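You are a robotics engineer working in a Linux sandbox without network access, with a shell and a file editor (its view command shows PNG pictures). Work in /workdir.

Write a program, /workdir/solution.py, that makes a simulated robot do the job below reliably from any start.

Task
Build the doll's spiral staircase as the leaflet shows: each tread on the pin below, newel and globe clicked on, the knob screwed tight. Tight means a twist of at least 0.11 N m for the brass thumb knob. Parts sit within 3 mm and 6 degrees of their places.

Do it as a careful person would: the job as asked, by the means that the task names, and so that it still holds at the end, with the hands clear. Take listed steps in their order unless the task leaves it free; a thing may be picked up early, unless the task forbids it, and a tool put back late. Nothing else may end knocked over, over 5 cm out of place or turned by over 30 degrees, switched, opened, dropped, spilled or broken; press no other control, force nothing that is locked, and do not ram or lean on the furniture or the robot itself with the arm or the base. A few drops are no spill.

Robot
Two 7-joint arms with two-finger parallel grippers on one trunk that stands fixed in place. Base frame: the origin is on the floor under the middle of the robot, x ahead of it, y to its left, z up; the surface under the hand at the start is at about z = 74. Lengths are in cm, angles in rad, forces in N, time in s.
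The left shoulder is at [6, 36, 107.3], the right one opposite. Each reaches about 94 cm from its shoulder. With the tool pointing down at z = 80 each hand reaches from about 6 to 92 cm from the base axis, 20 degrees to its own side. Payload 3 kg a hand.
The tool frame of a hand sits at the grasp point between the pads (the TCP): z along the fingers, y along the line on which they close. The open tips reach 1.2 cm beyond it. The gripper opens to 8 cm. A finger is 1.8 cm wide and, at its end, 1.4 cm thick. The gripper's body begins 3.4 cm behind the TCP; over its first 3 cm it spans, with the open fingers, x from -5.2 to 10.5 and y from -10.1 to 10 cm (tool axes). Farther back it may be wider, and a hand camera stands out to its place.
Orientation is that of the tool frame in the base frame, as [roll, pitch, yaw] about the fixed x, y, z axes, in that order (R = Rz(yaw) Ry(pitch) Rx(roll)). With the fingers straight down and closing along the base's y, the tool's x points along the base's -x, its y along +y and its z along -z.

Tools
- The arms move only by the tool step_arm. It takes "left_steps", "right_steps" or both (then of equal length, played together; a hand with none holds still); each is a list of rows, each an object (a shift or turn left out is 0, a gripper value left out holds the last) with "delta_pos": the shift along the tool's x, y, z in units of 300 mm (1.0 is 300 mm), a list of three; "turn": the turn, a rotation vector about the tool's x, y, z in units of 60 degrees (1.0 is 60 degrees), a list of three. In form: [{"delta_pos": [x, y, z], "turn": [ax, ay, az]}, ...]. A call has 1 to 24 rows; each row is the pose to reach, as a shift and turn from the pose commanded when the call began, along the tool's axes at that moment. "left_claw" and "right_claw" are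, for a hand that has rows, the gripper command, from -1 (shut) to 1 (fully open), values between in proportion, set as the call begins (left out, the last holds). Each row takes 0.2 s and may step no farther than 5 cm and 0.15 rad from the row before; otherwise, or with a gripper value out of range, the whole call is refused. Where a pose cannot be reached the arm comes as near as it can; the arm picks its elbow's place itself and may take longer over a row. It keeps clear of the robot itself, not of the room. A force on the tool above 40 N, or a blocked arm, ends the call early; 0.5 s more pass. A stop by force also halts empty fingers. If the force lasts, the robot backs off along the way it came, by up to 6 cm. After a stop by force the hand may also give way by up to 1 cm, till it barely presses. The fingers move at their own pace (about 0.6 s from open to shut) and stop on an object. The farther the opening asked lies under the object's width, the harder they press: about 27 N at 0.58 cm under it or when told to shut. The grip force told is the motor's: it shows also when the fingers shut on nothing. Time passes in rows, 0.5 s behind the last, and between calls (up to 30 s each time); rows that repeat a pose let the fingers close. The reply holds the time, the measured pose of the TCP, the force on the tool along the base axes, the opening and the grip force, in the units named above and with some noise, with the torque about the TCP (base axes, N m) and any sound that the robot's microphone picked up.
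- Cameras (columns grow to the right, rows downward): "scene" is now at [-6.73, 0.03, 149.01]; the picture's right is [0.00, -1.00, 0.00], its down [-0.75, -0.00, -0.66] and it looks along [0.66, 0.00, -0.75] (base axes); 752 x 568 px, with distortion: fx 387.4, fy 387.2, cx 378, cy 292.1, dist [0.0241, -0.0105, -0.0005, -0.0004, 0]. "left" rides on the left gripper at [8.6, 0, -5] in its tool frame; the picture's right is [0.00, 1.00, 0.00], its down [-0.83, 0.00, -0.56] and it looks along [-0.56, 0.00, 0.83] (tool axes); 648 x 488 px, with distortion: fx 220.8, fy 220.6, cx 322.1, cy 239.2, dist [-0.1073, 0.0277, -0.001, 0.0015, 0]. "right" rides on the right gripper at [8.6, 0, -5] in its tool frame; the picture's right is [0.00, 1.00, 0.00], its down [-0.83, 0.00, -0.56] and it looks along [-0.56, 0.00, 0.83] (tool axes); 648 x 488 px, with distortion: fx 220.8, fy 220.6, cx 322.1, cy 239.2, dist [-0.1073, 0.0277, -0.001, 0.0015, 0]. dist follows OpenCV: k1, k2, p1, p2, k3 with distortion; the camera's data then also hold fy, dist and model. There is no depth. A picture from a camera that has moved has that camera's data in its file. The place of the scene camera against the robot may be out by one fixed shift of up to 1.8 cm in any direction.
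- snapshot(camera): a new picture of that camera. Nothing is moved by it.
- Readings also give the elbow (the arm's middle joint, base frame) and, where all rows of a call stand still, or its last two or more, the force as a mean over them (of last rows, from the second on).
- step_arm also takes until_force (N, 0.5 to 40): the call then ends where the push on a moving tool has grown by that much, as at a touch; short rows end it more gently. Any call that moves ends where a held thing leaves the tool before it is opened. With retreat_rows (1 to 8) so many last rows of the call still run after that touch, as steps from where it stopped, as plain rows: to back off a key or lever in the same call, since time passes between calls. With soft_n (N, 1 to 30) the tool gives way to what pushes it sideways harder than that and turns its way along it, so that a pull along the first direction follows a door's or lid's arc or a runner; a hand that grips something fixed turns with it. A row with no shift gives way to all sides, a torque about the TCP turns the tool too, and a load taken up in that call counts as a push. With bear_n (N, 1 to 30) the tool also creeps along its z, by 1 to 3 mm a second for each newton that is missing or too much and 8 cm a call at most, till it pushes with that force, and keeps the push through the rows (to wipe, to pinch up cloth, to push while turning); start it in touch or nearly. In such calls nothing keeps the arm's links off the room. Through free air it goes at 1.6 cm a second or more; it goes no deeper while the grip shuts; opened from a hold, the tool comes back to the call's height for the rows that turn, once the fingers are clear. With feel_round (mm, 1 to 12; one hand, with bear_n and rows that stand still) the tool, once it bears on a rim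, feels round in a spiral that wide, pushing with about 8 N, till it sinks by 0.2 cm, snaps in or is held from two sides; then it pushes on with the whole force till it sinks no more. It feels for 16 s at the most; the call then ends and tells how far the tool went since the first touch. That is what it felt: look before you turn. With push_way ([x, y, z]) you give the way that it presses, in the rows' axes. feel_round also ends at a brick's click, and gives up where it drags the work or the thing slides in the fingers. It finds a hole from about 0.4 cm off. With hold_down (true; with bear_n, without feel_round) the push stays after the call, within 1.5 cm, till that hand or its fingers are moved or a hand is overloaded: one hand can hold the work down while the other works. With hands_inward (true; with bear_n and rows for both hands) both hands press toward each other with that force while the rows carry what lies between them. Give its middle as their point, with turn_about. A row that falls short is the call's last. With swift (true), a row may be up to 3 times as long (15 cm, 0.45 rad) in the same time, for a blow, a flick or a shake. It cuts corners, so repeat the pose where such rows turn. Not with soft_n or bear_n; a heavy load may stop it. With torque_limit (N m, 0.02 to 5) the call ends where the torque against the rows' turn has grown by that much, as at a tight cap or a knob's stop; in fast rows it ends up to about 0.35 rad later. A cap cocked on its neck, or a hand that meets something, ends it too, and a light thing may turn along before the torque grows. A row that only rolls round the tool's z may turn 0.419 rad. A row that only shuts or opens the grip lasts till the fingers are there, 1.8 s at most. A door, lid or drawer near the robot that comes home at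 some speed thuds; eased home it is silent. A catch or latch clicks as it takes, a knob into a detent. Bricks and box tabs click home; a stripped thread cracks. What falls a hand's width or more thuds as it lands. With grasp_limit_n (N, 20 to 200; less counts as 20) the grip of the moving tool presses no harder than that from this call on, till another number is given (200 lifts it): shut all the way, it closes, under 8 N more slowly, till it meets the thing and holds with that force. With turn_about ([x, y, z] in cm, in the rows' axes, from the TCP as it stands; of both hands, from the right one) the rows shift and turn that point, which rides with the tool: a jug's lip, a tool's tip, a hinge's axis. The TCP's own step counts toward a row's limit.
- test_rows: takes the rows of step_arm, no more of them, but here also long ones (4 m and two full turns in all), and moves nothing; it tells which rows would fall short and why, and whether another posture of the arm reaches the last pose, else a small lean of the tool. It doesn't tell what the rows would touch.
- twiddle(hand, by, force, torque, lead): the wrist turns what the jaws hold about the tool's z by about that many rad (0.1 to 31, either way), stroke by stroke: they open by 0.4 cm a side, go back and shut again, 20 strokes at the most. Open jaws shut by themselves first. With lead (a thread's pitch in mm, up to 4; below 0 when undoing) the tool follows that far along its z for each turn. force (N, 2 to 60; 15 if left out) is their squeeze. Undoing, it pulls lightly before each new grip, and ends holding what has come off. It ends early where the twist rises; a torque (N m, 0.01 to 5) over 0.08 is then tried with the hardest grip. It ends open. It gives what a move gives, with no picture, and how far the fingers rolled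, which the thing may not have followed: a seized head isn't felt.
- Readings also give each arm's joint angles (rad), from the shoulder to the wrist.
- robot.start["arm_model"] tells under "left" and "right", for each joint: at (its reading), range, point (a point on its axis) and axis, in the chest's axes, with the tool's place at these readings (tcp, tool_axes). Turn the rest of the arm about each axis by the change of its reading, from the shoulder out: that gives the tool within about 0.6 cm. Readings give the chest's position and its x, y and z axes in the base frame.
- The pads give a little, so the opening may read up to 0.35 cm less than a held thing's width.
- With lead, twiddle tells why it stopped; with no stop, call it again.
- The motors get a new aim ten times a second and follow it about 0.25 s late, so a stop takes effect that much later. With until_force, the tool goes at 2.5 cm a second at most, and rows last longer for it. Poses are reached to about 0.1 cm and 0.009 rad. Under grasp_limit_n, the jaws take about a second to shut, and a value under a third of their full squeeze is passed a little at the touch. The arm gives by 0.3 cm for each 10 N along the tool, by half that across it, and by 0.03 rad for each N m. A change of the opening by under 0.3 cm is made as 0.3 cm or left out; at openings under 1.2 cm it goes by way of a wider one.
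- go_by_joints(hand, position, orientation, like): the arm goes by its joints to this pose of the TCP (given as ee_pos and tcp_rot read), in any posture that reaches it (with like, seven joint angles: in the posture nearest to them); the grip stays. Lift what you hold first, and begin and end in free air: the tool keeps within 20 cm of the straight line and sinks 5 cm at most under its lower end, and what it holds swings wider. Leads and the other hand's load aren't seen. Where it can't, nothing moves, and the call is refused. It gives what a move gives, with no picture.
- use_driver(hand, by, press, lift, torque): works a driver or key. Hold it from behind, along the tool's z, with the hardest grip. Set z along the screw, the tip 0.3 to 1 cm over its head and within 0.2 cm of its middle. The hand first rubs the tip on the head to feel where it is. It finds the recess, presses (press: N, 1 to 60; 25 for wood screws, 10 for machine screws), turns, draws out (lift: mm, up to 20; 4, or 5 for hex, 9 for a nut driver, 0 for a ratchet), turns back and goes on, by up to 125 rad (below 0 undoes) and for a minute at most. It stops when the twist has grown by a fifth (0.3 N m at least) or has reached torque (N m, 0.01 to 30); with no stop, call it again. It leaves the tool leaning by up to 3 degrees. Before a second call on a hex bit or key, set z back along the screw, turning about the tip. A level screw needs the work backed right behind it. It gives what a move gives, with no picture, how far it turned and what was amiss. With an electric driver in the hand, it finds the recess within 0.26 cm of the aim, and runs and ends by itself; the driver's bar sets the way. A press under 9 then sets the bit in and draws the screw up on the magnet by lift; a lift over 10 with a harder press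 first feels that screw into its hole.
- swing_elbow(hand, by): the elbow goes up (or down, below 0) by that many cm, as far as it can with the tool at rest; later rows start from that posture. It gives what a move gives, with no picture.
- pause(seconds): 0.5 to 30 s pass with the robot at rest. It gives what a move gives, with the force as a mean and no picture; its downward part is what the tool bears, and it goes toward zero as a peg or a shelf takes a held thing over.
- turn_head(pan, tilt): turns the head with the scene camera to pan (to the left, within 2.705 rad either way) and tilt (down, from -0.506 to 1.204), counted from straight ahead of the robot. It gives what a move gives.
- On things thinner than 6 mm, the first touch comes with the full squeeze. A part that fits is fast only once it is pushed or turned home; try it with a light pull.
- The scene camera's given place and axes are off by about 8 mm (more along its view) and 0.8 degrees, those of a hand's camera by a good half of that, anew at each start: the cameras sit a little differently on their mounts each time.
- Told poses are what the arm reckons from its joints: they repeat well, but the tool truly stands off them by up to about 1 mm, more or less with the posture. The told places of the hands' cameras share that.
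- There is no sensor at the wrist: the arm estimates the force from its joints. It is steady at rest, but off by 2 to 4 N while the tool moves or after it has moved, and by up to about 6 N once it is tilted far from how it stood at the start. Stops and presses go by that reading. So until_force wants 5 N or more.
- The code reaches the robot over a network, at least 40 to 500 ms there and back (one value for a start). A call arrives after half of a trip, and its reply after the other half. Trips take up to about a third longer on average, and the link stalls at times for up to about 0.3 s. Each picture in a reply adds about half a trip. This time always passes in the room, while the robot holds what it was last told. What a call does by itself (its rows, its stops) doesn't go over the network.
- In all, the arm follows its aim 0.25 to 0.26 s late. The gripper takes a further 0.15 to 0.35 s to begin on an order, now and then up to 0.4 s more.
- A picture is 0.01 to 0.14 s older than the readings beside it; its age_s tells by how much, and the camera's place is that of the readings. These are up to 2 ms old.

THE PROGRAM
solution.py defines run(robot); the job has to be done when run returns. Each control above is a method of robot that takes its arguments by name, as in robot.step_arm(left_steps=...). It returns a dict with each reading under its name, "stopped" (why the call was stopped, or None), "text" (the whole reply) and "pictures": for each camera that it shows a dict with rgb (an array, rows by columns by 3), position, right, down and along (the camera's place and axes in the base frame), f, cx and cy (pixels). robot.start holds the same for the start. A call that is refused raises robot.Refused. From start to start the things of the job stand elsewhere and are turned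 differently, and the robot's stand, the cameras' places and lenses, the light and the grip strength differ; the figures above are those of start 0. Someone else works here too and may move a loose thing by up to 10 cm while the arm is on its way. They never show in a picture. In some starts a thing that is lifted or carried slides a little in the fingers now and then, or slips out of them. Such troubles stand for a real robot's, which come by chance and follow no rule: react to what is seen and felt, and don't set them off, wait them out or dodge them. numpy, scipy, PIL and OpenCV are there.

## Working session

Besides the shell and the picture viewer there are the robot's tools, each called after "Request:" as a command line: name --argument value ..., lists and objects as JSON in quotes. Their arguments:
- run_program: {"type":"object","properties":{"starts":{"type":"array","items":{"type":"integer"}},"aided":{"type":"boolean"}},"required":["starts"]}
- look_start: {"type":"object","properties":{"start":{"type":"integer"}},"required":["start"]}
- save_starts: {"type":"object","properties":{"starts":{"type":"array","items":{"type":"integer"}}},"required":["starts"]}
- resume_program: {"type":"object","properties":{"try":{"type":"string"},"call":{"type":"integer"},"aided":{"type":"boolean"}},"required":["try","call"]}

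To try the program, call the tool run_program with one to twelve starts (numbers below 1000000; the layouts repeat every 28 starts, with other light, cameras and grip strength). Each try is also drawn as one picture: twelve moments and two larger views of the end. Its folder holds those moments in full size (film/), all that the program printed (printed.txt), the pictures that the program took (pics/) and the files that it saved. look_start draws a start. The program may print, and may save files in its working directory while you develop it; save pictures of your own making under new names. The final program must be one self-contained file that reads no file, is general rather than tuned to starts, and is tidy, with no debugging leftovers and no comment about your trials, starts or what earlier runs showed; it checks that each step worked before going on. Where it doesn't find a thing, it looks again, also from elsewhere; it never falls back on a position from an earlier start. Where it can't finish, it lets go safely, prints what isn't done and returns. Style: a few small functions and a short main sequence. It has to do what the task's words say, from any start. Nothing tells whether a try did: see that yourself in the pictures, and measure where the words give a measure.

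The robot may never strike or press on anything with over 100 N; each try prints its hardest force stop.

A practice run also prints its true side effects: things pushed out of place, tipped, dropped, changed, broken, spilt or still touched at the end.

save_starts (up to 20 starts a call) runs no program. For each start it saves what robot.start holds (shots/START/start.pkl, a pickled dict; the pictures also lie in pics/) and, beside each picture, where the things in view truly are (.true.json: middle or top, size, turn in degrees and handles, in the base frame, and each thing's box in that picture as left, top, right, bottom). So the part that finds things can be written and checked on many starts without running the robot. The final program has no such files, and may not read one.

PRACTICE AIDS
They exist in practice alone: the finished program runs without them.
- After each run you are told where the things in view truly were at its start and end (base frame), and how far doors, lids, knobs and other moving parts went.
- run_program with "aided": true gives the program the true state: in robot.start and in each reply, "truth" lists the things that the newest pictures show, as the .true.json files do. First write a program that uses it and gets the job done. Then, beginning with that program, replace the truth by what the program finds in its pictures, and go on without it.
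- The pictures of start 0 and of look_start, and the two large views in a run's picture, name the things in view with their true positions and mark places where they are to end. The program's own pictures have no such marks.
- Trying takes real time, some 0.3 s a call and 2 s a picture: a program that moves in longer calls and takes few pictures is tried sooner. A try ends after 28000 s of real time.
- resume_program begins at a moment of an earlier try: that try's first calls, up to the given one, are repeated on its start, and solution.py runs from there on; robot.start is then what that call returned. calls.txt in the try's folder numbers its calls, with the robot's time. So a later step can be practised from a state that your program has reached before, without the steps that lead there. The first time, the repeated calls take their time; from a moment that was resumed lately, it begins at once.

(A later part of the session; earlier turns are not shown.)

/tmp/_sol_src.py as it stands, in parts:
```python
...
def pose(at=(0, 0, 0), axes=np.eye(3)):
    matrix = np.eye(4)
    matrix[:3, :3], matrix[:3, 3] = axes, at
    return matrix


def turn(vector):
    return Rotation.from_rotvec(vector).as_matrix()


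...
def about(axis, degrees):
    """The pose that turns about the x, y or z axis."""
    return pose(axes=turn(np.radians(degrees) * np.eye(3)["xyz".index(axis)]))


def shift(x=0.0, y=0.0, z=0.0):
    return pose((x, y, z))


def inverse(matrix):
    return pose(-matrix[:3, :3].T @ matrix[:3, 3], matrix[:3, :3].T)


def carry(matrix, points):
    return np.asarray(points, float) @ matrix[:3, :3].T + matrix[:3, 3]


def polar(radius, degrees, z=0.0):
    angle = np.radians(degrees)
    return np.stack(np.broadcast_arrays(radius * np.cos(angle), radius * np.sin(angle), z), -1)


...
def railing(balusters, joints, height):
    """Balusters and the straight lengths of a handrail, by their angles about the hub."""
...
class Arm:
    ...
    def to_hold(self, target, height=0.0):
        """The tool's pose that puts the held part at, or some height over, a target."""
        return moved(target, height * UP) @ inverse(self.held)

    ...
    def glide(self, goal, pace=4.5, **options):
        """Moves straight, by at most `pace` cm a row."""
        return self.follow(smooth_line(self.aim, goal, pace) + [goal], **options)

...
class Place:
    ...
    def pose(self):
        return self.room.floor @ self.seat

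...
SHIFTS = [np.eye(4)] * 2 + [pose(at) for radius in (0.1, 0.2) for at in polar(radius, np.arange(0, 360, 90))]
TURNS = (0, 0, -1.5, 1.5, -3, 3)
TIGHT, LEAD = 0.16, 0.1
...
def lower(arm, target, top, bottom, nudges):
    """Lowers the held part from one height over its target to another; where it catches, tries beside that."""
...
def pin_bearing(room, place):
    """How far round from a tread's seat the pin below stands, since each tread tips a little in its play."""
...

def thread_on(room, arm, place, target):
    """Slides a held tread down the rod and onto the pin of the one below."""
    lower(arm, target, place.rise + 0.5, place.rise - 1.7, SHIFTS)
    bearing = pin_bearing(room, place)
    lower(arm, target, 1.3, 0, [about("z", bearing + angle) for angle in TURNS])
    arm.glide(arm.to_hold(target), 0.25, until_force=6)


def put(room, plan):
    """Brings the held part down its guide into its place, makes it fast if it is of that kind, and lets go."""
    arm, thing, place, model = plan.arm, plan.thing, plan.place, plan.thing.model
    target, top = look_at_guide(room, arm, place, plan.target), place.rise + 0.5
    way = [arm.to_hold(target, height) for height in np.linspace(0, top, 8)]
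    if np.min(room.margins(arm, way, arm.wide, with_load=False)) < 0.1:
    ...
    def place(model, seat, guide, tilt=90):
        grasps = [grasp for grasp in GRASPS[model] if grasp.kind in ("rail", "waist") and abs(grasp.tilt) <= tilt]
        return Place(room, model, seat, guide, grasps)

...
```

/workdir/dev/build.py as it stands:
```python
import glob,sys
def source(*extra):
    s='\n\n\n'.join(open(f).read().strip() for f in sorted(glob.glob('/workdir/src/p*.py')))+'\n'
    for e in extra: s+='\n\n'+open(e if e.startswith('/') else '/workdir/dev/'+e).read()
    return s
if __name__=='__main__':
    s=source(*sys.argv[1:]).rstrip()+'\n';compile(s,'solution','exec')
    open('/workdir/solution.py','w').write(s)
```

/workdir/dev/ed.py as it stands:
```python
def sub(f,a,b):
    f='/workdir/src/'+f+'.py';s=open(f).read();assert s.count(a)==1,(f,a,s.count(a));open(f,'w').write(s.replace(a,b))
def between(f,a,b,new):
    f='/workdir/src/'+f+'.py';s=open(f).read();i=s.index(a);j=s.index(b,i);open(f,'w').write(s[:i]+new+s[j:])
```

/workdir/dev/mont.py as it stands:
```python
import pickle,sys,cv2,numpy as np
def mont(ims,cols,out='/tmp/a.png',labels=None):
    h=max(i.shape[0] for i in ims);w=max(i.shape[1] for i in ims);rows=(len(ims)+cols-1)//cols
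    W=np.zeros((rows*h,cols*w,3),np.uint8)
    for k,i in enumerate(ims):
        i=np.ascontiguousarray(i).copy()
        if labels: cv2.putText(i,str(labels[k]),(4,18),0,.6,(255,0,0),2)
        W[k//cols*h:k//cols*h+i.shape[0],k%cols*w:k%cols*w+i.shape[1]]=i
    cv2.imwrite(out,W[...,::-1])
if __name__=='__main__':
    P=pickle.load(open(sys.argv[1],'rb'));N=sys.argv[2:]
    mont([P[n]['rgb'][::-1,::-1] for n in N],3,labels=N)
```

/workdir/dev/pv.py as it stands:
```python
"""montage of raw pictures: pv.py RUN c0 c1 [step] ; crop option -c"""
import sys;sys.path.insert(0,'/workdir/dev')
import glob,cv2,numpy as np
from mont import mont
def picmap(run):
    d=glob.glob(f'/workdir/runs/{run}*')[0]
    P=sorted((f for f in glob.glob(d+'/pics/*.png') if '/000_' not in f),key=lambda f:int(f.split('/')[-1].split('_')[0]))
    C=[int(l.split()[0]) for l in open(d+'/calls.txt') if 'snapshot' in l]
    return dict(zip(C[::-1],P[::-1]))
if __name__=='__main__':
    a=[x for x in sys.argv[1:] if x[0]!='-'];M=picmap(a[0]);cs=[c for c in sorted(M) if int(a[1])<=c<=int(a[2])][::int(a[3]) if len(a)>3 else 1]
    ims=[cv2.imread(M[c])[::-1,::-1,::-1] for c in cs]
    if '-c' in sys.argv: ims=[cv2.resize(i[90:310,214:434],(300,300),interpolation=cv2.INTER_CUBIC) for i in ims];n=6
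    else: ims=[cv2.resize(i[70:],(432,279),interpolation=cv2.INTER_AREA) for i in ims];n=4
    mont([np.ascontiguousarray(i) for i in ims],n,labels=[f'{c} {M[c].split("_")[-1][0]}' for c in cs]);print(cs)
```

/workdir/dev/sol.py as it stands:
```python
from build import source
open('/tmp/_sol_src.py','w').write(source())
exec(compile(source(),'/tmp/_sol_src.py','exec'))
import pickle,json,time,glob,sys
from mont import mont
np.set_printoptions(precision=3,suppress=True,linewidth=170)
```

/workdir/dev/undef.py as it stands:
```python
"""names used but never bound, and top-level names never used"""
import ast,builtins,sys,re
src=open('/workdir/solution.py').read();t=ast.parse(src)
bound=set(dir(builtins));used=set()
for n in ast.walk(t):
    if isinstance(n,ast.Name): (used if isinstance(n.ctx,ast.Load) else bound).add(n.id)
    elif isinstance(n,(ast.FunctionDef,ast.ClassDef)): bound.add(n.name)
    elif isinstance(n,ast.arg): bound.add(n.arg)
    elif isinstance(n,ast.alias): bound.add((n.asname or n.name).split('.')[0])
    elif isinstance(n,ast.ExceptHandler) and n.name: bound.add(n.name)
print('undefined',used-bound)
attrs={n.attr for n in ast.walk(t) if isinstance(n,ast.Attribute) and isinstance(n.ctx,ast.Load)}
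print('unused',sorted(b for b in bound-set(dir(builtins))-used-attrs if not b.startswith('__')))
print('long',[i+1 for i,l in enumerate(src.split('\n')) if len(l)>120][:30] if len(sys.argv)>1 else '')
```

View /tmp/a.png

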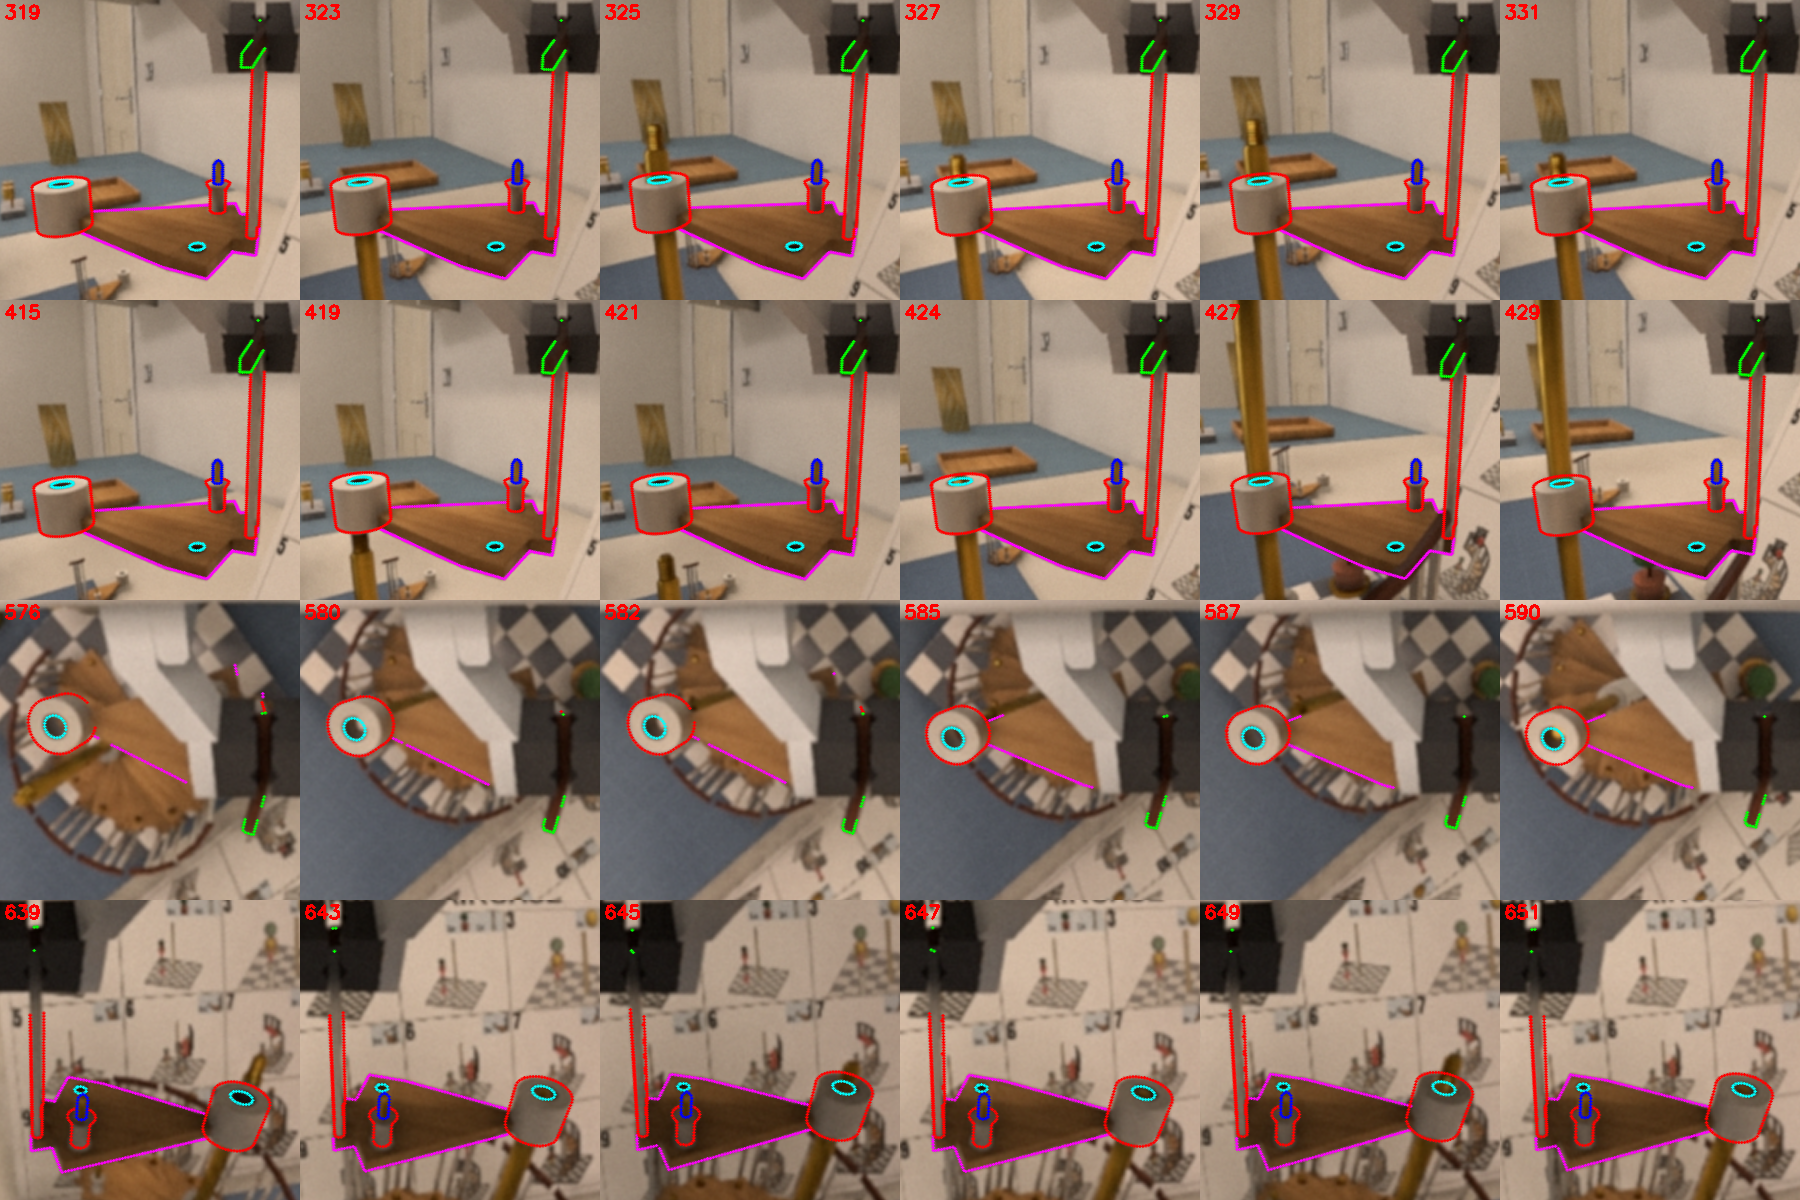

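```bash
cd /workdir; cat > /tmp/e4.py <<'E'
import sys;sys.path.insert(0,'/workdir/dev')
from ed import *
between('p9_hands','def thread_on','def put','''def thread_on(room, arm, place, target):
    """Slides a held tread down the rod and onto the pin of the one below."""
    def centred():
        return shift(*(inverse(target) @ arm.pose @ arm.held)[:2, 3])

    lower(arm, target, place.rise + 0.5, place.rise - 1.7, SHIFTS)
    # Lest it bind, the hub stays where the rod holds it and goes a little ahead of the railing.
    ahead, bearing = pose(axes=turn(polar(np.radians(1.2), -67.5))), pin_bearing(room, place)
    lower(arm, target, 1.3, 0, (centred() @ about("z", bearing + angle) @ ahead for angle in TURNS))
    arm.glide(arm.to_hold(target @ centred()), 0.25, until_force=6)


''')
sub('p9_hands','TURNS = (0, 0, -1.5, 1.5, -3, 3)','TURNS = (0, 0, -1.5, 1.5, -3, 3, 0)')
E
python /tmp/e4.py; cd dev; python - <<'E'
from sol import *
a=pose(axes=turn(polar(np.radians(1.2), -67.5)));print(carry(a,polar(6.9,22.5)),carry(a,(5.6,0,0)))
E
cd ..; python dev/pv.py 038_start161 0 2000 >/dev/null; python - <<'E'
C=[l.split() for l in open('/workdir/runs/038_start161/calls.txt')]
print([(a[0],a[1]) for a,b in zip(C,C[1:]) if float(b[1])-float(a[1])>15])
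E
```

```text
[6.373 2.64  0.145] [ 5.599 -0.     0.108]
[('44', '65.5'), ('391', '773.2'), ('706', '1426.7'), ('708', '1480.8'), ('710', '1534.6')]
```

```bash
cd /workdir; sed -n 325,356p runs/038_start161/calls.txt | awk '{printf "%s:%s:%s ", $1,int($2),substr($4,1,4)}'; python dev/pv.py 038_start161 326 352
```

```text
325:664:step 326:664:snap 327:666:step 328:667:step 329:669:step 330:669:snap 331:672:step 332:672:snap 333:679:step 334:680:step 335:681:step 336:687:step 337:688:step 338:688:snap 339:690:step 340:690:snap 341:693:step 342:694:step 343:697:step 344:702:step 345:703:snap 346:706:step 347:706:snap 348:707:step 349:710:step 350:712:go_b 351:713:step 352:715:step 353:719:step 354:720:snap 355:722:step 356:722:snap [326, 330, 332, 338, 340, 345, 347]
```

View /tmp/a.png

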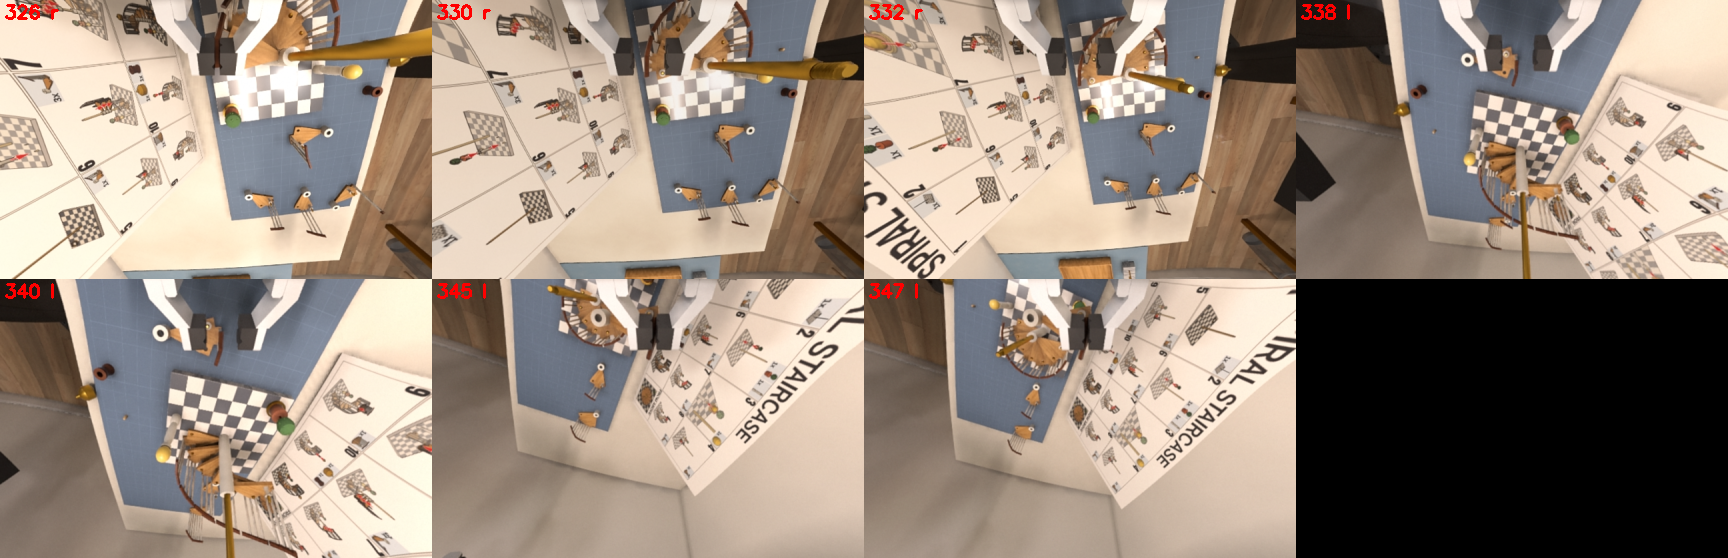

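```bash
cd /workdir; python dev/build.py devhooks.py main.py; python dev/undef.py
```

```text
undefined set()
unused ['SAVED', '_']
long 
```

Request:
run_program --starts '[146,152]'

```text
start 146: the program ran to its end; ended at 2061 s after 874 calls; force stops 0; side effects: none; picture: runs/039_start146/film.png
truly, at the start (base frame, cm): stair tread middle [49.0, 5.4, 78.7], turned -176.0 degrees; stair tread middle [45.4, -29.7, 78.7], turned -153.0 degrees; stair tread middle [48.5, 29.0, 77.9], turned -23.0 degrees; stair tread middle [46.8, -49.0, 78.7], turned -93.0 degrees; stair tread middle [59.2, 5.9, 78.7], turned -105.0 degrees; stair tread middle [58.3, -30.0, 78.7], turned -174.0 degrees; stair tread middle [59.3, 28.0, 78.4], turned -120.0 degrees; stair tread middle [59.2, -43.4, 78.7], turned -105.0 degrees; stair tread middle [69.0, 5.9, 78.7], turned -105.0 degrees; stair tread middle [69.0, -31.7, 78.7], turned -105.0 degrees; stair tread middle [71.2, 17.3, 78.7], turned -101.0 degrees; wide landing middle [74.4, -50.9, 78.7], turned 8.0 degrees; wooden collar middle [45.6, -16.1, 75.9], turned -86.0 degrees; tiny bay topiary middle [66.3, -42.2, 77.4], turned 179.0 degrees; brass thumb knob middle [42.8, -22.6, 75.3], turned 161.0 degrees; newel post middle [48.8, -13.6, 78.4], turned -90.0 degrees
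truly, at the end (base frame, cm): stair tread middle [66.0, -16.6, 83.2], turned -118.0 degrees; stair tread middle [68.2, -10.1, 91.1], turned 30.0 degrees; stair tread middle [69.7, -13.3, 87.9], turned -29.0 degrees; stair tread middle [63.0, -14.6, 80.1], turned -180.0 degrees; stair tread middle [69.1, -15.0, 86.3], turned -58.0 degrees; stair tread middle [69.4, -11.5, 89.5], turned 1.0 degrees; stair tread middle [66.5, -9.5, 92.7], turned 59.0 degrees; stair tread middle [64.7, -9.7, 94.3], turned 89.0 degrees; stair tread middle [64.2, -16.0, 81.6], turned -149.0 degrees; stair tread middle [63.3, -10.9, 96.0], turned 118.0 degrees; stair tread middle [67.8, -16.2, 84.7], turned -88.0 degrees; wide landing middle [61.9, -13.5, 97.6], turned 147.0 degrees; wooden collar middle [66.1, -13.0, 96.6], turned -117.0 degrees; tiny bay topiary middle [72.2, -5.2, 78.8], turned -82.0 degrees; brass thumb knob middle [66.1, -13.0, 99.0], turned -153.0 degrees; newel post middle [57.6, -10.5, 79.8], turned -17.0 degrees
  74.11] [ 0.  -0.  -0.8] d [ 0.   -0.01  0.03] [ 0. -0.  0.] q 0.59
[180] c819 refit knob at [ 42.83 -22.58  74.11] [ 0.  -0.  -0.8] d [ 0.   -0.01  0.03] [ 0. -0.  0.] q 0.47
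[181] c821 refit knob at [ 42.83 -22.56  74.09] [ 0.  -0.  -4.5] d [ 0.   -0.    0.01] [ 0. -0.  0.] q 0.53
[182] c821 refit knob at [ 42.83 -22.56  74.09] [ 0.  -0.  -4.5] d [ 0.   -0.    0.01] [ 0. -0.  0.] q 0.43
[183] c826 hold knob d [-0.01  0.02 -0.02] [ 0.  0. -0.] q 0.63 w [-15.43, -23.93, 0.61, -0.2, 0.1, -20.1] g 2.38
   STOP 827 step_arm stopped in row 15 (right
[184] c832 refit knob at [ 49.99 -37.07  75.02] [  0.   -0.  -16.4] d [ 0.04 -0.02  0.04] [-0. -0.  0.] q 0.55
[185] c832 refit knob at [ 49.99 -37.07  75.02] [  0.   -0.  -16.4] d [ 0.04 -0.02  0.04] [-0. -0.  0.] q 0.56
PLAN c832 knob z22.0 right waist 0 score 2.24 from [ 50.  -37.1  75. ] lean 0 (0s)
[186] c837 refit knob at [ 49.99 -37.04  74.99] [ -0.   -0.  -16.9] d [-0.01 -0.02  0.02] [-0. -0. -0.] q 0.42
[187] c837 refit knob at [ 49.99 -37.04  74.99] [ -0.   -0.  -16.9] d [-0.01 -0.02  0.02] [-0. -0. -0.] q 0.33
[188] c839 refit knob at [ 49.99 -37.05  75.01] [ -0.   0. -18.] d [-0.01 -0.01  0.01] [-0.  0.  0.] q 0.39
[189] c839 refit knob at [ 49.99 -37.05  75.01] [ -0.   0. -18.] d [-0.01 -0.01  0.01] [-0.  0.  0.] q 0.35
[190] c847 hold knob d [-0.    0.03 -0.01] [ 0. -0.  0.] q 0.73 w [3.38, -1.5, 23.99, -0.1, -0.1, -119.7] g 2.38
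[191] c847 look_at_guide rod at [ 66.19 -13.08  98.6 ] [ 0.  -0.   0.5] d [-0.04  0.04 -0.  ] [ 0. -0. -0.] q 0.55
[192] c851 hold knob d [0. 0. 0.] [ 0. -0.  0.] q 0.65 w [0.75, 0.08, 22.08, -0.1, -0.1, -119.3] g 2.38
   STOP 852 step_arm stopped in row 2 (right hand): it sank and bears again, or is held from two sides; the commanded pose is now the measured one
   FELT 852 ['the right tool went since the first touch: [-0.01, 0.0, 0.0]'] [ 66.16 -13.05  99.87] 2.38
[193] c853 hold knob d [-0.   -0.02 -0.  ] [ 0. -0.  0.] q 0.66 w [0.76, 0.08, 22.08, 0.3, -0.3, -119.9] g 2.38
   STOP 855 step_arm stopped in row 6 (right 
STATE call 861 time 1884.3
   FELT 865 ['fingers rolled: 13.003', 'strokes: 6'] [ 66.16 -13.09  99.68] 3.78
   FELT 867 ['fingers rolled: 13.003', 'strokes: 6'] [ 66.17 -13.08  99.43] 3.78
   STOP 869 twiddle the twist at the wrist rose to the torque asked for
   FELT 869 ['fingers rolled: 10.507', 'strokes: 6'] [ 66.16 -13.08  99.31] 3.78
The staircase stands and its knob is tight.
SUMMARY t 2061.3 calls 874 | c670 the tread does not go down into its place

start 152: the program ran to its end; ended at 1994 s after 855 calls; force stops 0; side effects: none; picture: runs/039_start152/film.png
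truly, at the start (base frame, cm): stair tread middle [56.2, 10.9, 78.7], turned 175.0 degrees; stair tread middle [59.4, -26.7, 78.7], turned -105.0 degrees; stair tread middle [57.2, 23.7, 78.7], turned 139.0 degrees; stair tread middle [62.3, -36.7, 78.7], turned 89.0 degrees; stair tread middle [69.2, 10.9, 78.7], turned -105.0 degrees; stair tread middle [69.2, -26.7, 78.7], turned -105.0 degrees; stair tread middle [67.8, 21.8, 78.7], turned 66.0 degrees; stair tread middle [81.7, -38.7, 78.7], turned -10.0 degrees; stair tread middle [55.9, -1.8, 78.7], turned 22.0 degrees; stair tread middle [76.6, -29.7, 78.7], turned -95.0 degrees; stair tread middle [86.6, 25.2, 78.7], turned -171.0 degrees; wide landing middle [81.2, -48.6, 78.5], turned 71.0 degrees; wooden collar middle [63.1, 3.6, 75.9], turned -121.0 degrees; tiny bay topiary middle [61.4, -46.8, 77.4], turned -155.0 degrees; brass thumb knob middle [62.8, -12.1, 76.2], turned 1.0 degrees; newel post middle [58.8, -8.6, 78.4], turned -90.0 degrees
truly, at the end (base frame, cm): stair tread middle [77.6, -11.2, 84.8], turned -92.0 degrees; stair tread middle [76.8, -4.4, 92.7], turned 55.0 degrees; stair tread middle [79.7, -8.5, 87.9], turned -33.0 degrees; stair tread middle [75.0, -4.6, 94.3], turned 85.0 degrees; stair tread middle [74.2, -10.8, 81.6], turned -151.0 degrees; stair tread middle [78.4, -5.2, 91.1], turned 26.0 degrees; stair tread middle [79.5, -6.7, 89.5], turned -4.0 degrees; stair tread middle [75.9, -11.5, 83.2], turned -122.0 degrees; stair tread middle [73.1, -9.4, 80.1], turned 179.0 degrees; stair tread middle [79.0, -10.1, 86.4], turned -63.0 degrees; stair tread middle [73.5, -6.2, 96.4], turned 119.0 degrees; wide landing middle [72.3, -8.8, 97.9], turned 150.0 degrees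; tiny bay topiary middle [82.4, -0.2, 78.8], turned 53.0 degrees; brass thumb knob middle [76.2, -8.0, 99.0], turned -16.0 degrees; newel post middle [67.7, -5.4, 79.8], turned -77.0 degrees; lamp globe middle [67.7, -5.4, 83.5], turned -37.0 degrees
llar d [-0.    0.01 -0.  ] [-0. -0. -0.] q 0.31 w [0.78, 0.01, 19.31, -0.2, -0.2, 30.1] g 1.7
[159] c806 refit collar at [76.21 -7.97 95.69] [-0. -0. 30.] d [-0.03 -0.   -0.03] [-0. -0. -0.] q 0.34
[160] c806 refit collar at [76.21 -7.97 95.69] [-0. -0. 30.] d [-0.03 -0.   -0.03] [-0. -0. -0.] q 0.36
STATE call 807 time 1758.1
PLAN c807 knob z22.0 right waist 0 score 1.88 from [ 62.9 -12.1  75. ] lean 0 (0s)
   SWING 810 off [ 0.02 -0.   -0.02 -0.    0.    0.   -0.  ] q2 0.11 dt 2.4
   SWING 811 off [ 0.08 -0.   -0.07  0.    0.01  0.   -0.01] q2 0.16 dt 2.4
   SWING 812 off [ 0.02 -0.   -0.02  0.    0.   -0.    0.  ] q2 0.22 dt 2.4
[161] c814 refit knob at [ 62.83 -12.05  75.01] [-0.  -0.  -0.5] d [-0.06  0.07  0.01] [ 0.  0. -0.] q 0.46
[162] c814 refit knob at [ 62.83 -12.05  75.01] [-0.  -0.  -0.5] d [-0.06  0.07  0.01] [ 0.  0. -0.] q 0.46
[163] c816 refit knob at [ 62.83 -12.07  75.05] [-0.  -0.   0.9] d [-0.02 -0.01  0.04] [-0. -0. -0.] q 0.42
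[164] c816 refit knob at [ 62.83 -12.07  75.05] [-0.  -0.   0.9] d [-0.02 -0.01  0.04] [-0. -0. -0.] q 0.40
   SWING 823 off [ 0.03 -0.   -0.04 -0.    0.03  0.01 -0.01] q2 0.71 dt 1.3
[165] c825 hold knob d [-0.  0.  0.] [ 0.  0. -0.] q 0.63 w [0.85, -3.03, 23.87, 0.3, 0.1, -179.9] g 2.37
[166] c825 look_at_guide rod at [76.2  -8.02 98.65] [ 0.  -0.  -0.1] d [-0.09 -0.01 -0.  ] [ 0. -0. -0.] q 0.46
   STOP 828 step_arm stopped in row 7 (right 
[167] c829 hold knob d [0.   0.01 0.01] [-0. -0.  0.] q 0.62 w [0.77, -0.05, 22.36, 0.1, -0.1, 180.0] g 2.37
   STOP 830 step_arm stopped in row 2 (right hand): it sank and bears again, or is held from two sides; the commanded pose is now the measured one
   FELT 830 ['the right tool went since the first touch: [-0.14, 0.09, -0.29]'] [76.12 -7.94 99.95] 2.37
[168] c831 hold knob d [ 0.   -0.01  0.  ] [-0.  0. -0.] q 0.62 w [0.64, 0.04, 22.08, -0.4, -0.3, 179.8] g 2.37
   STOP 833 step_arm stopped in row 7 (right 
STATE call 839 time 1818.5
   FELT 844 ['fingers rolled: 13.003', 'strokes: 6'] [76.28 -7.91 99.67] 3.78
   FELT 846 ['fingers rolled: 13.003', 'strokes: 6'] [76.17 -7.98 99.33] 3.81
   STOP 848 twiddle the twist at the wrist rose to the torque asked for
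   FELT 848 ['fingers rolled: 10.332', 'strokes: 6'] [76.19 -7.98 99.28] 3.81
The staircase stands and its knob is tight.
SUMMARY t 1994.4 calls 853 | c293 refused go_by_joints | c294 the right arm fell short on its way (out of reach) | c524 refused go_by_joints | c660 the tread sits too far askew in the fingers
```

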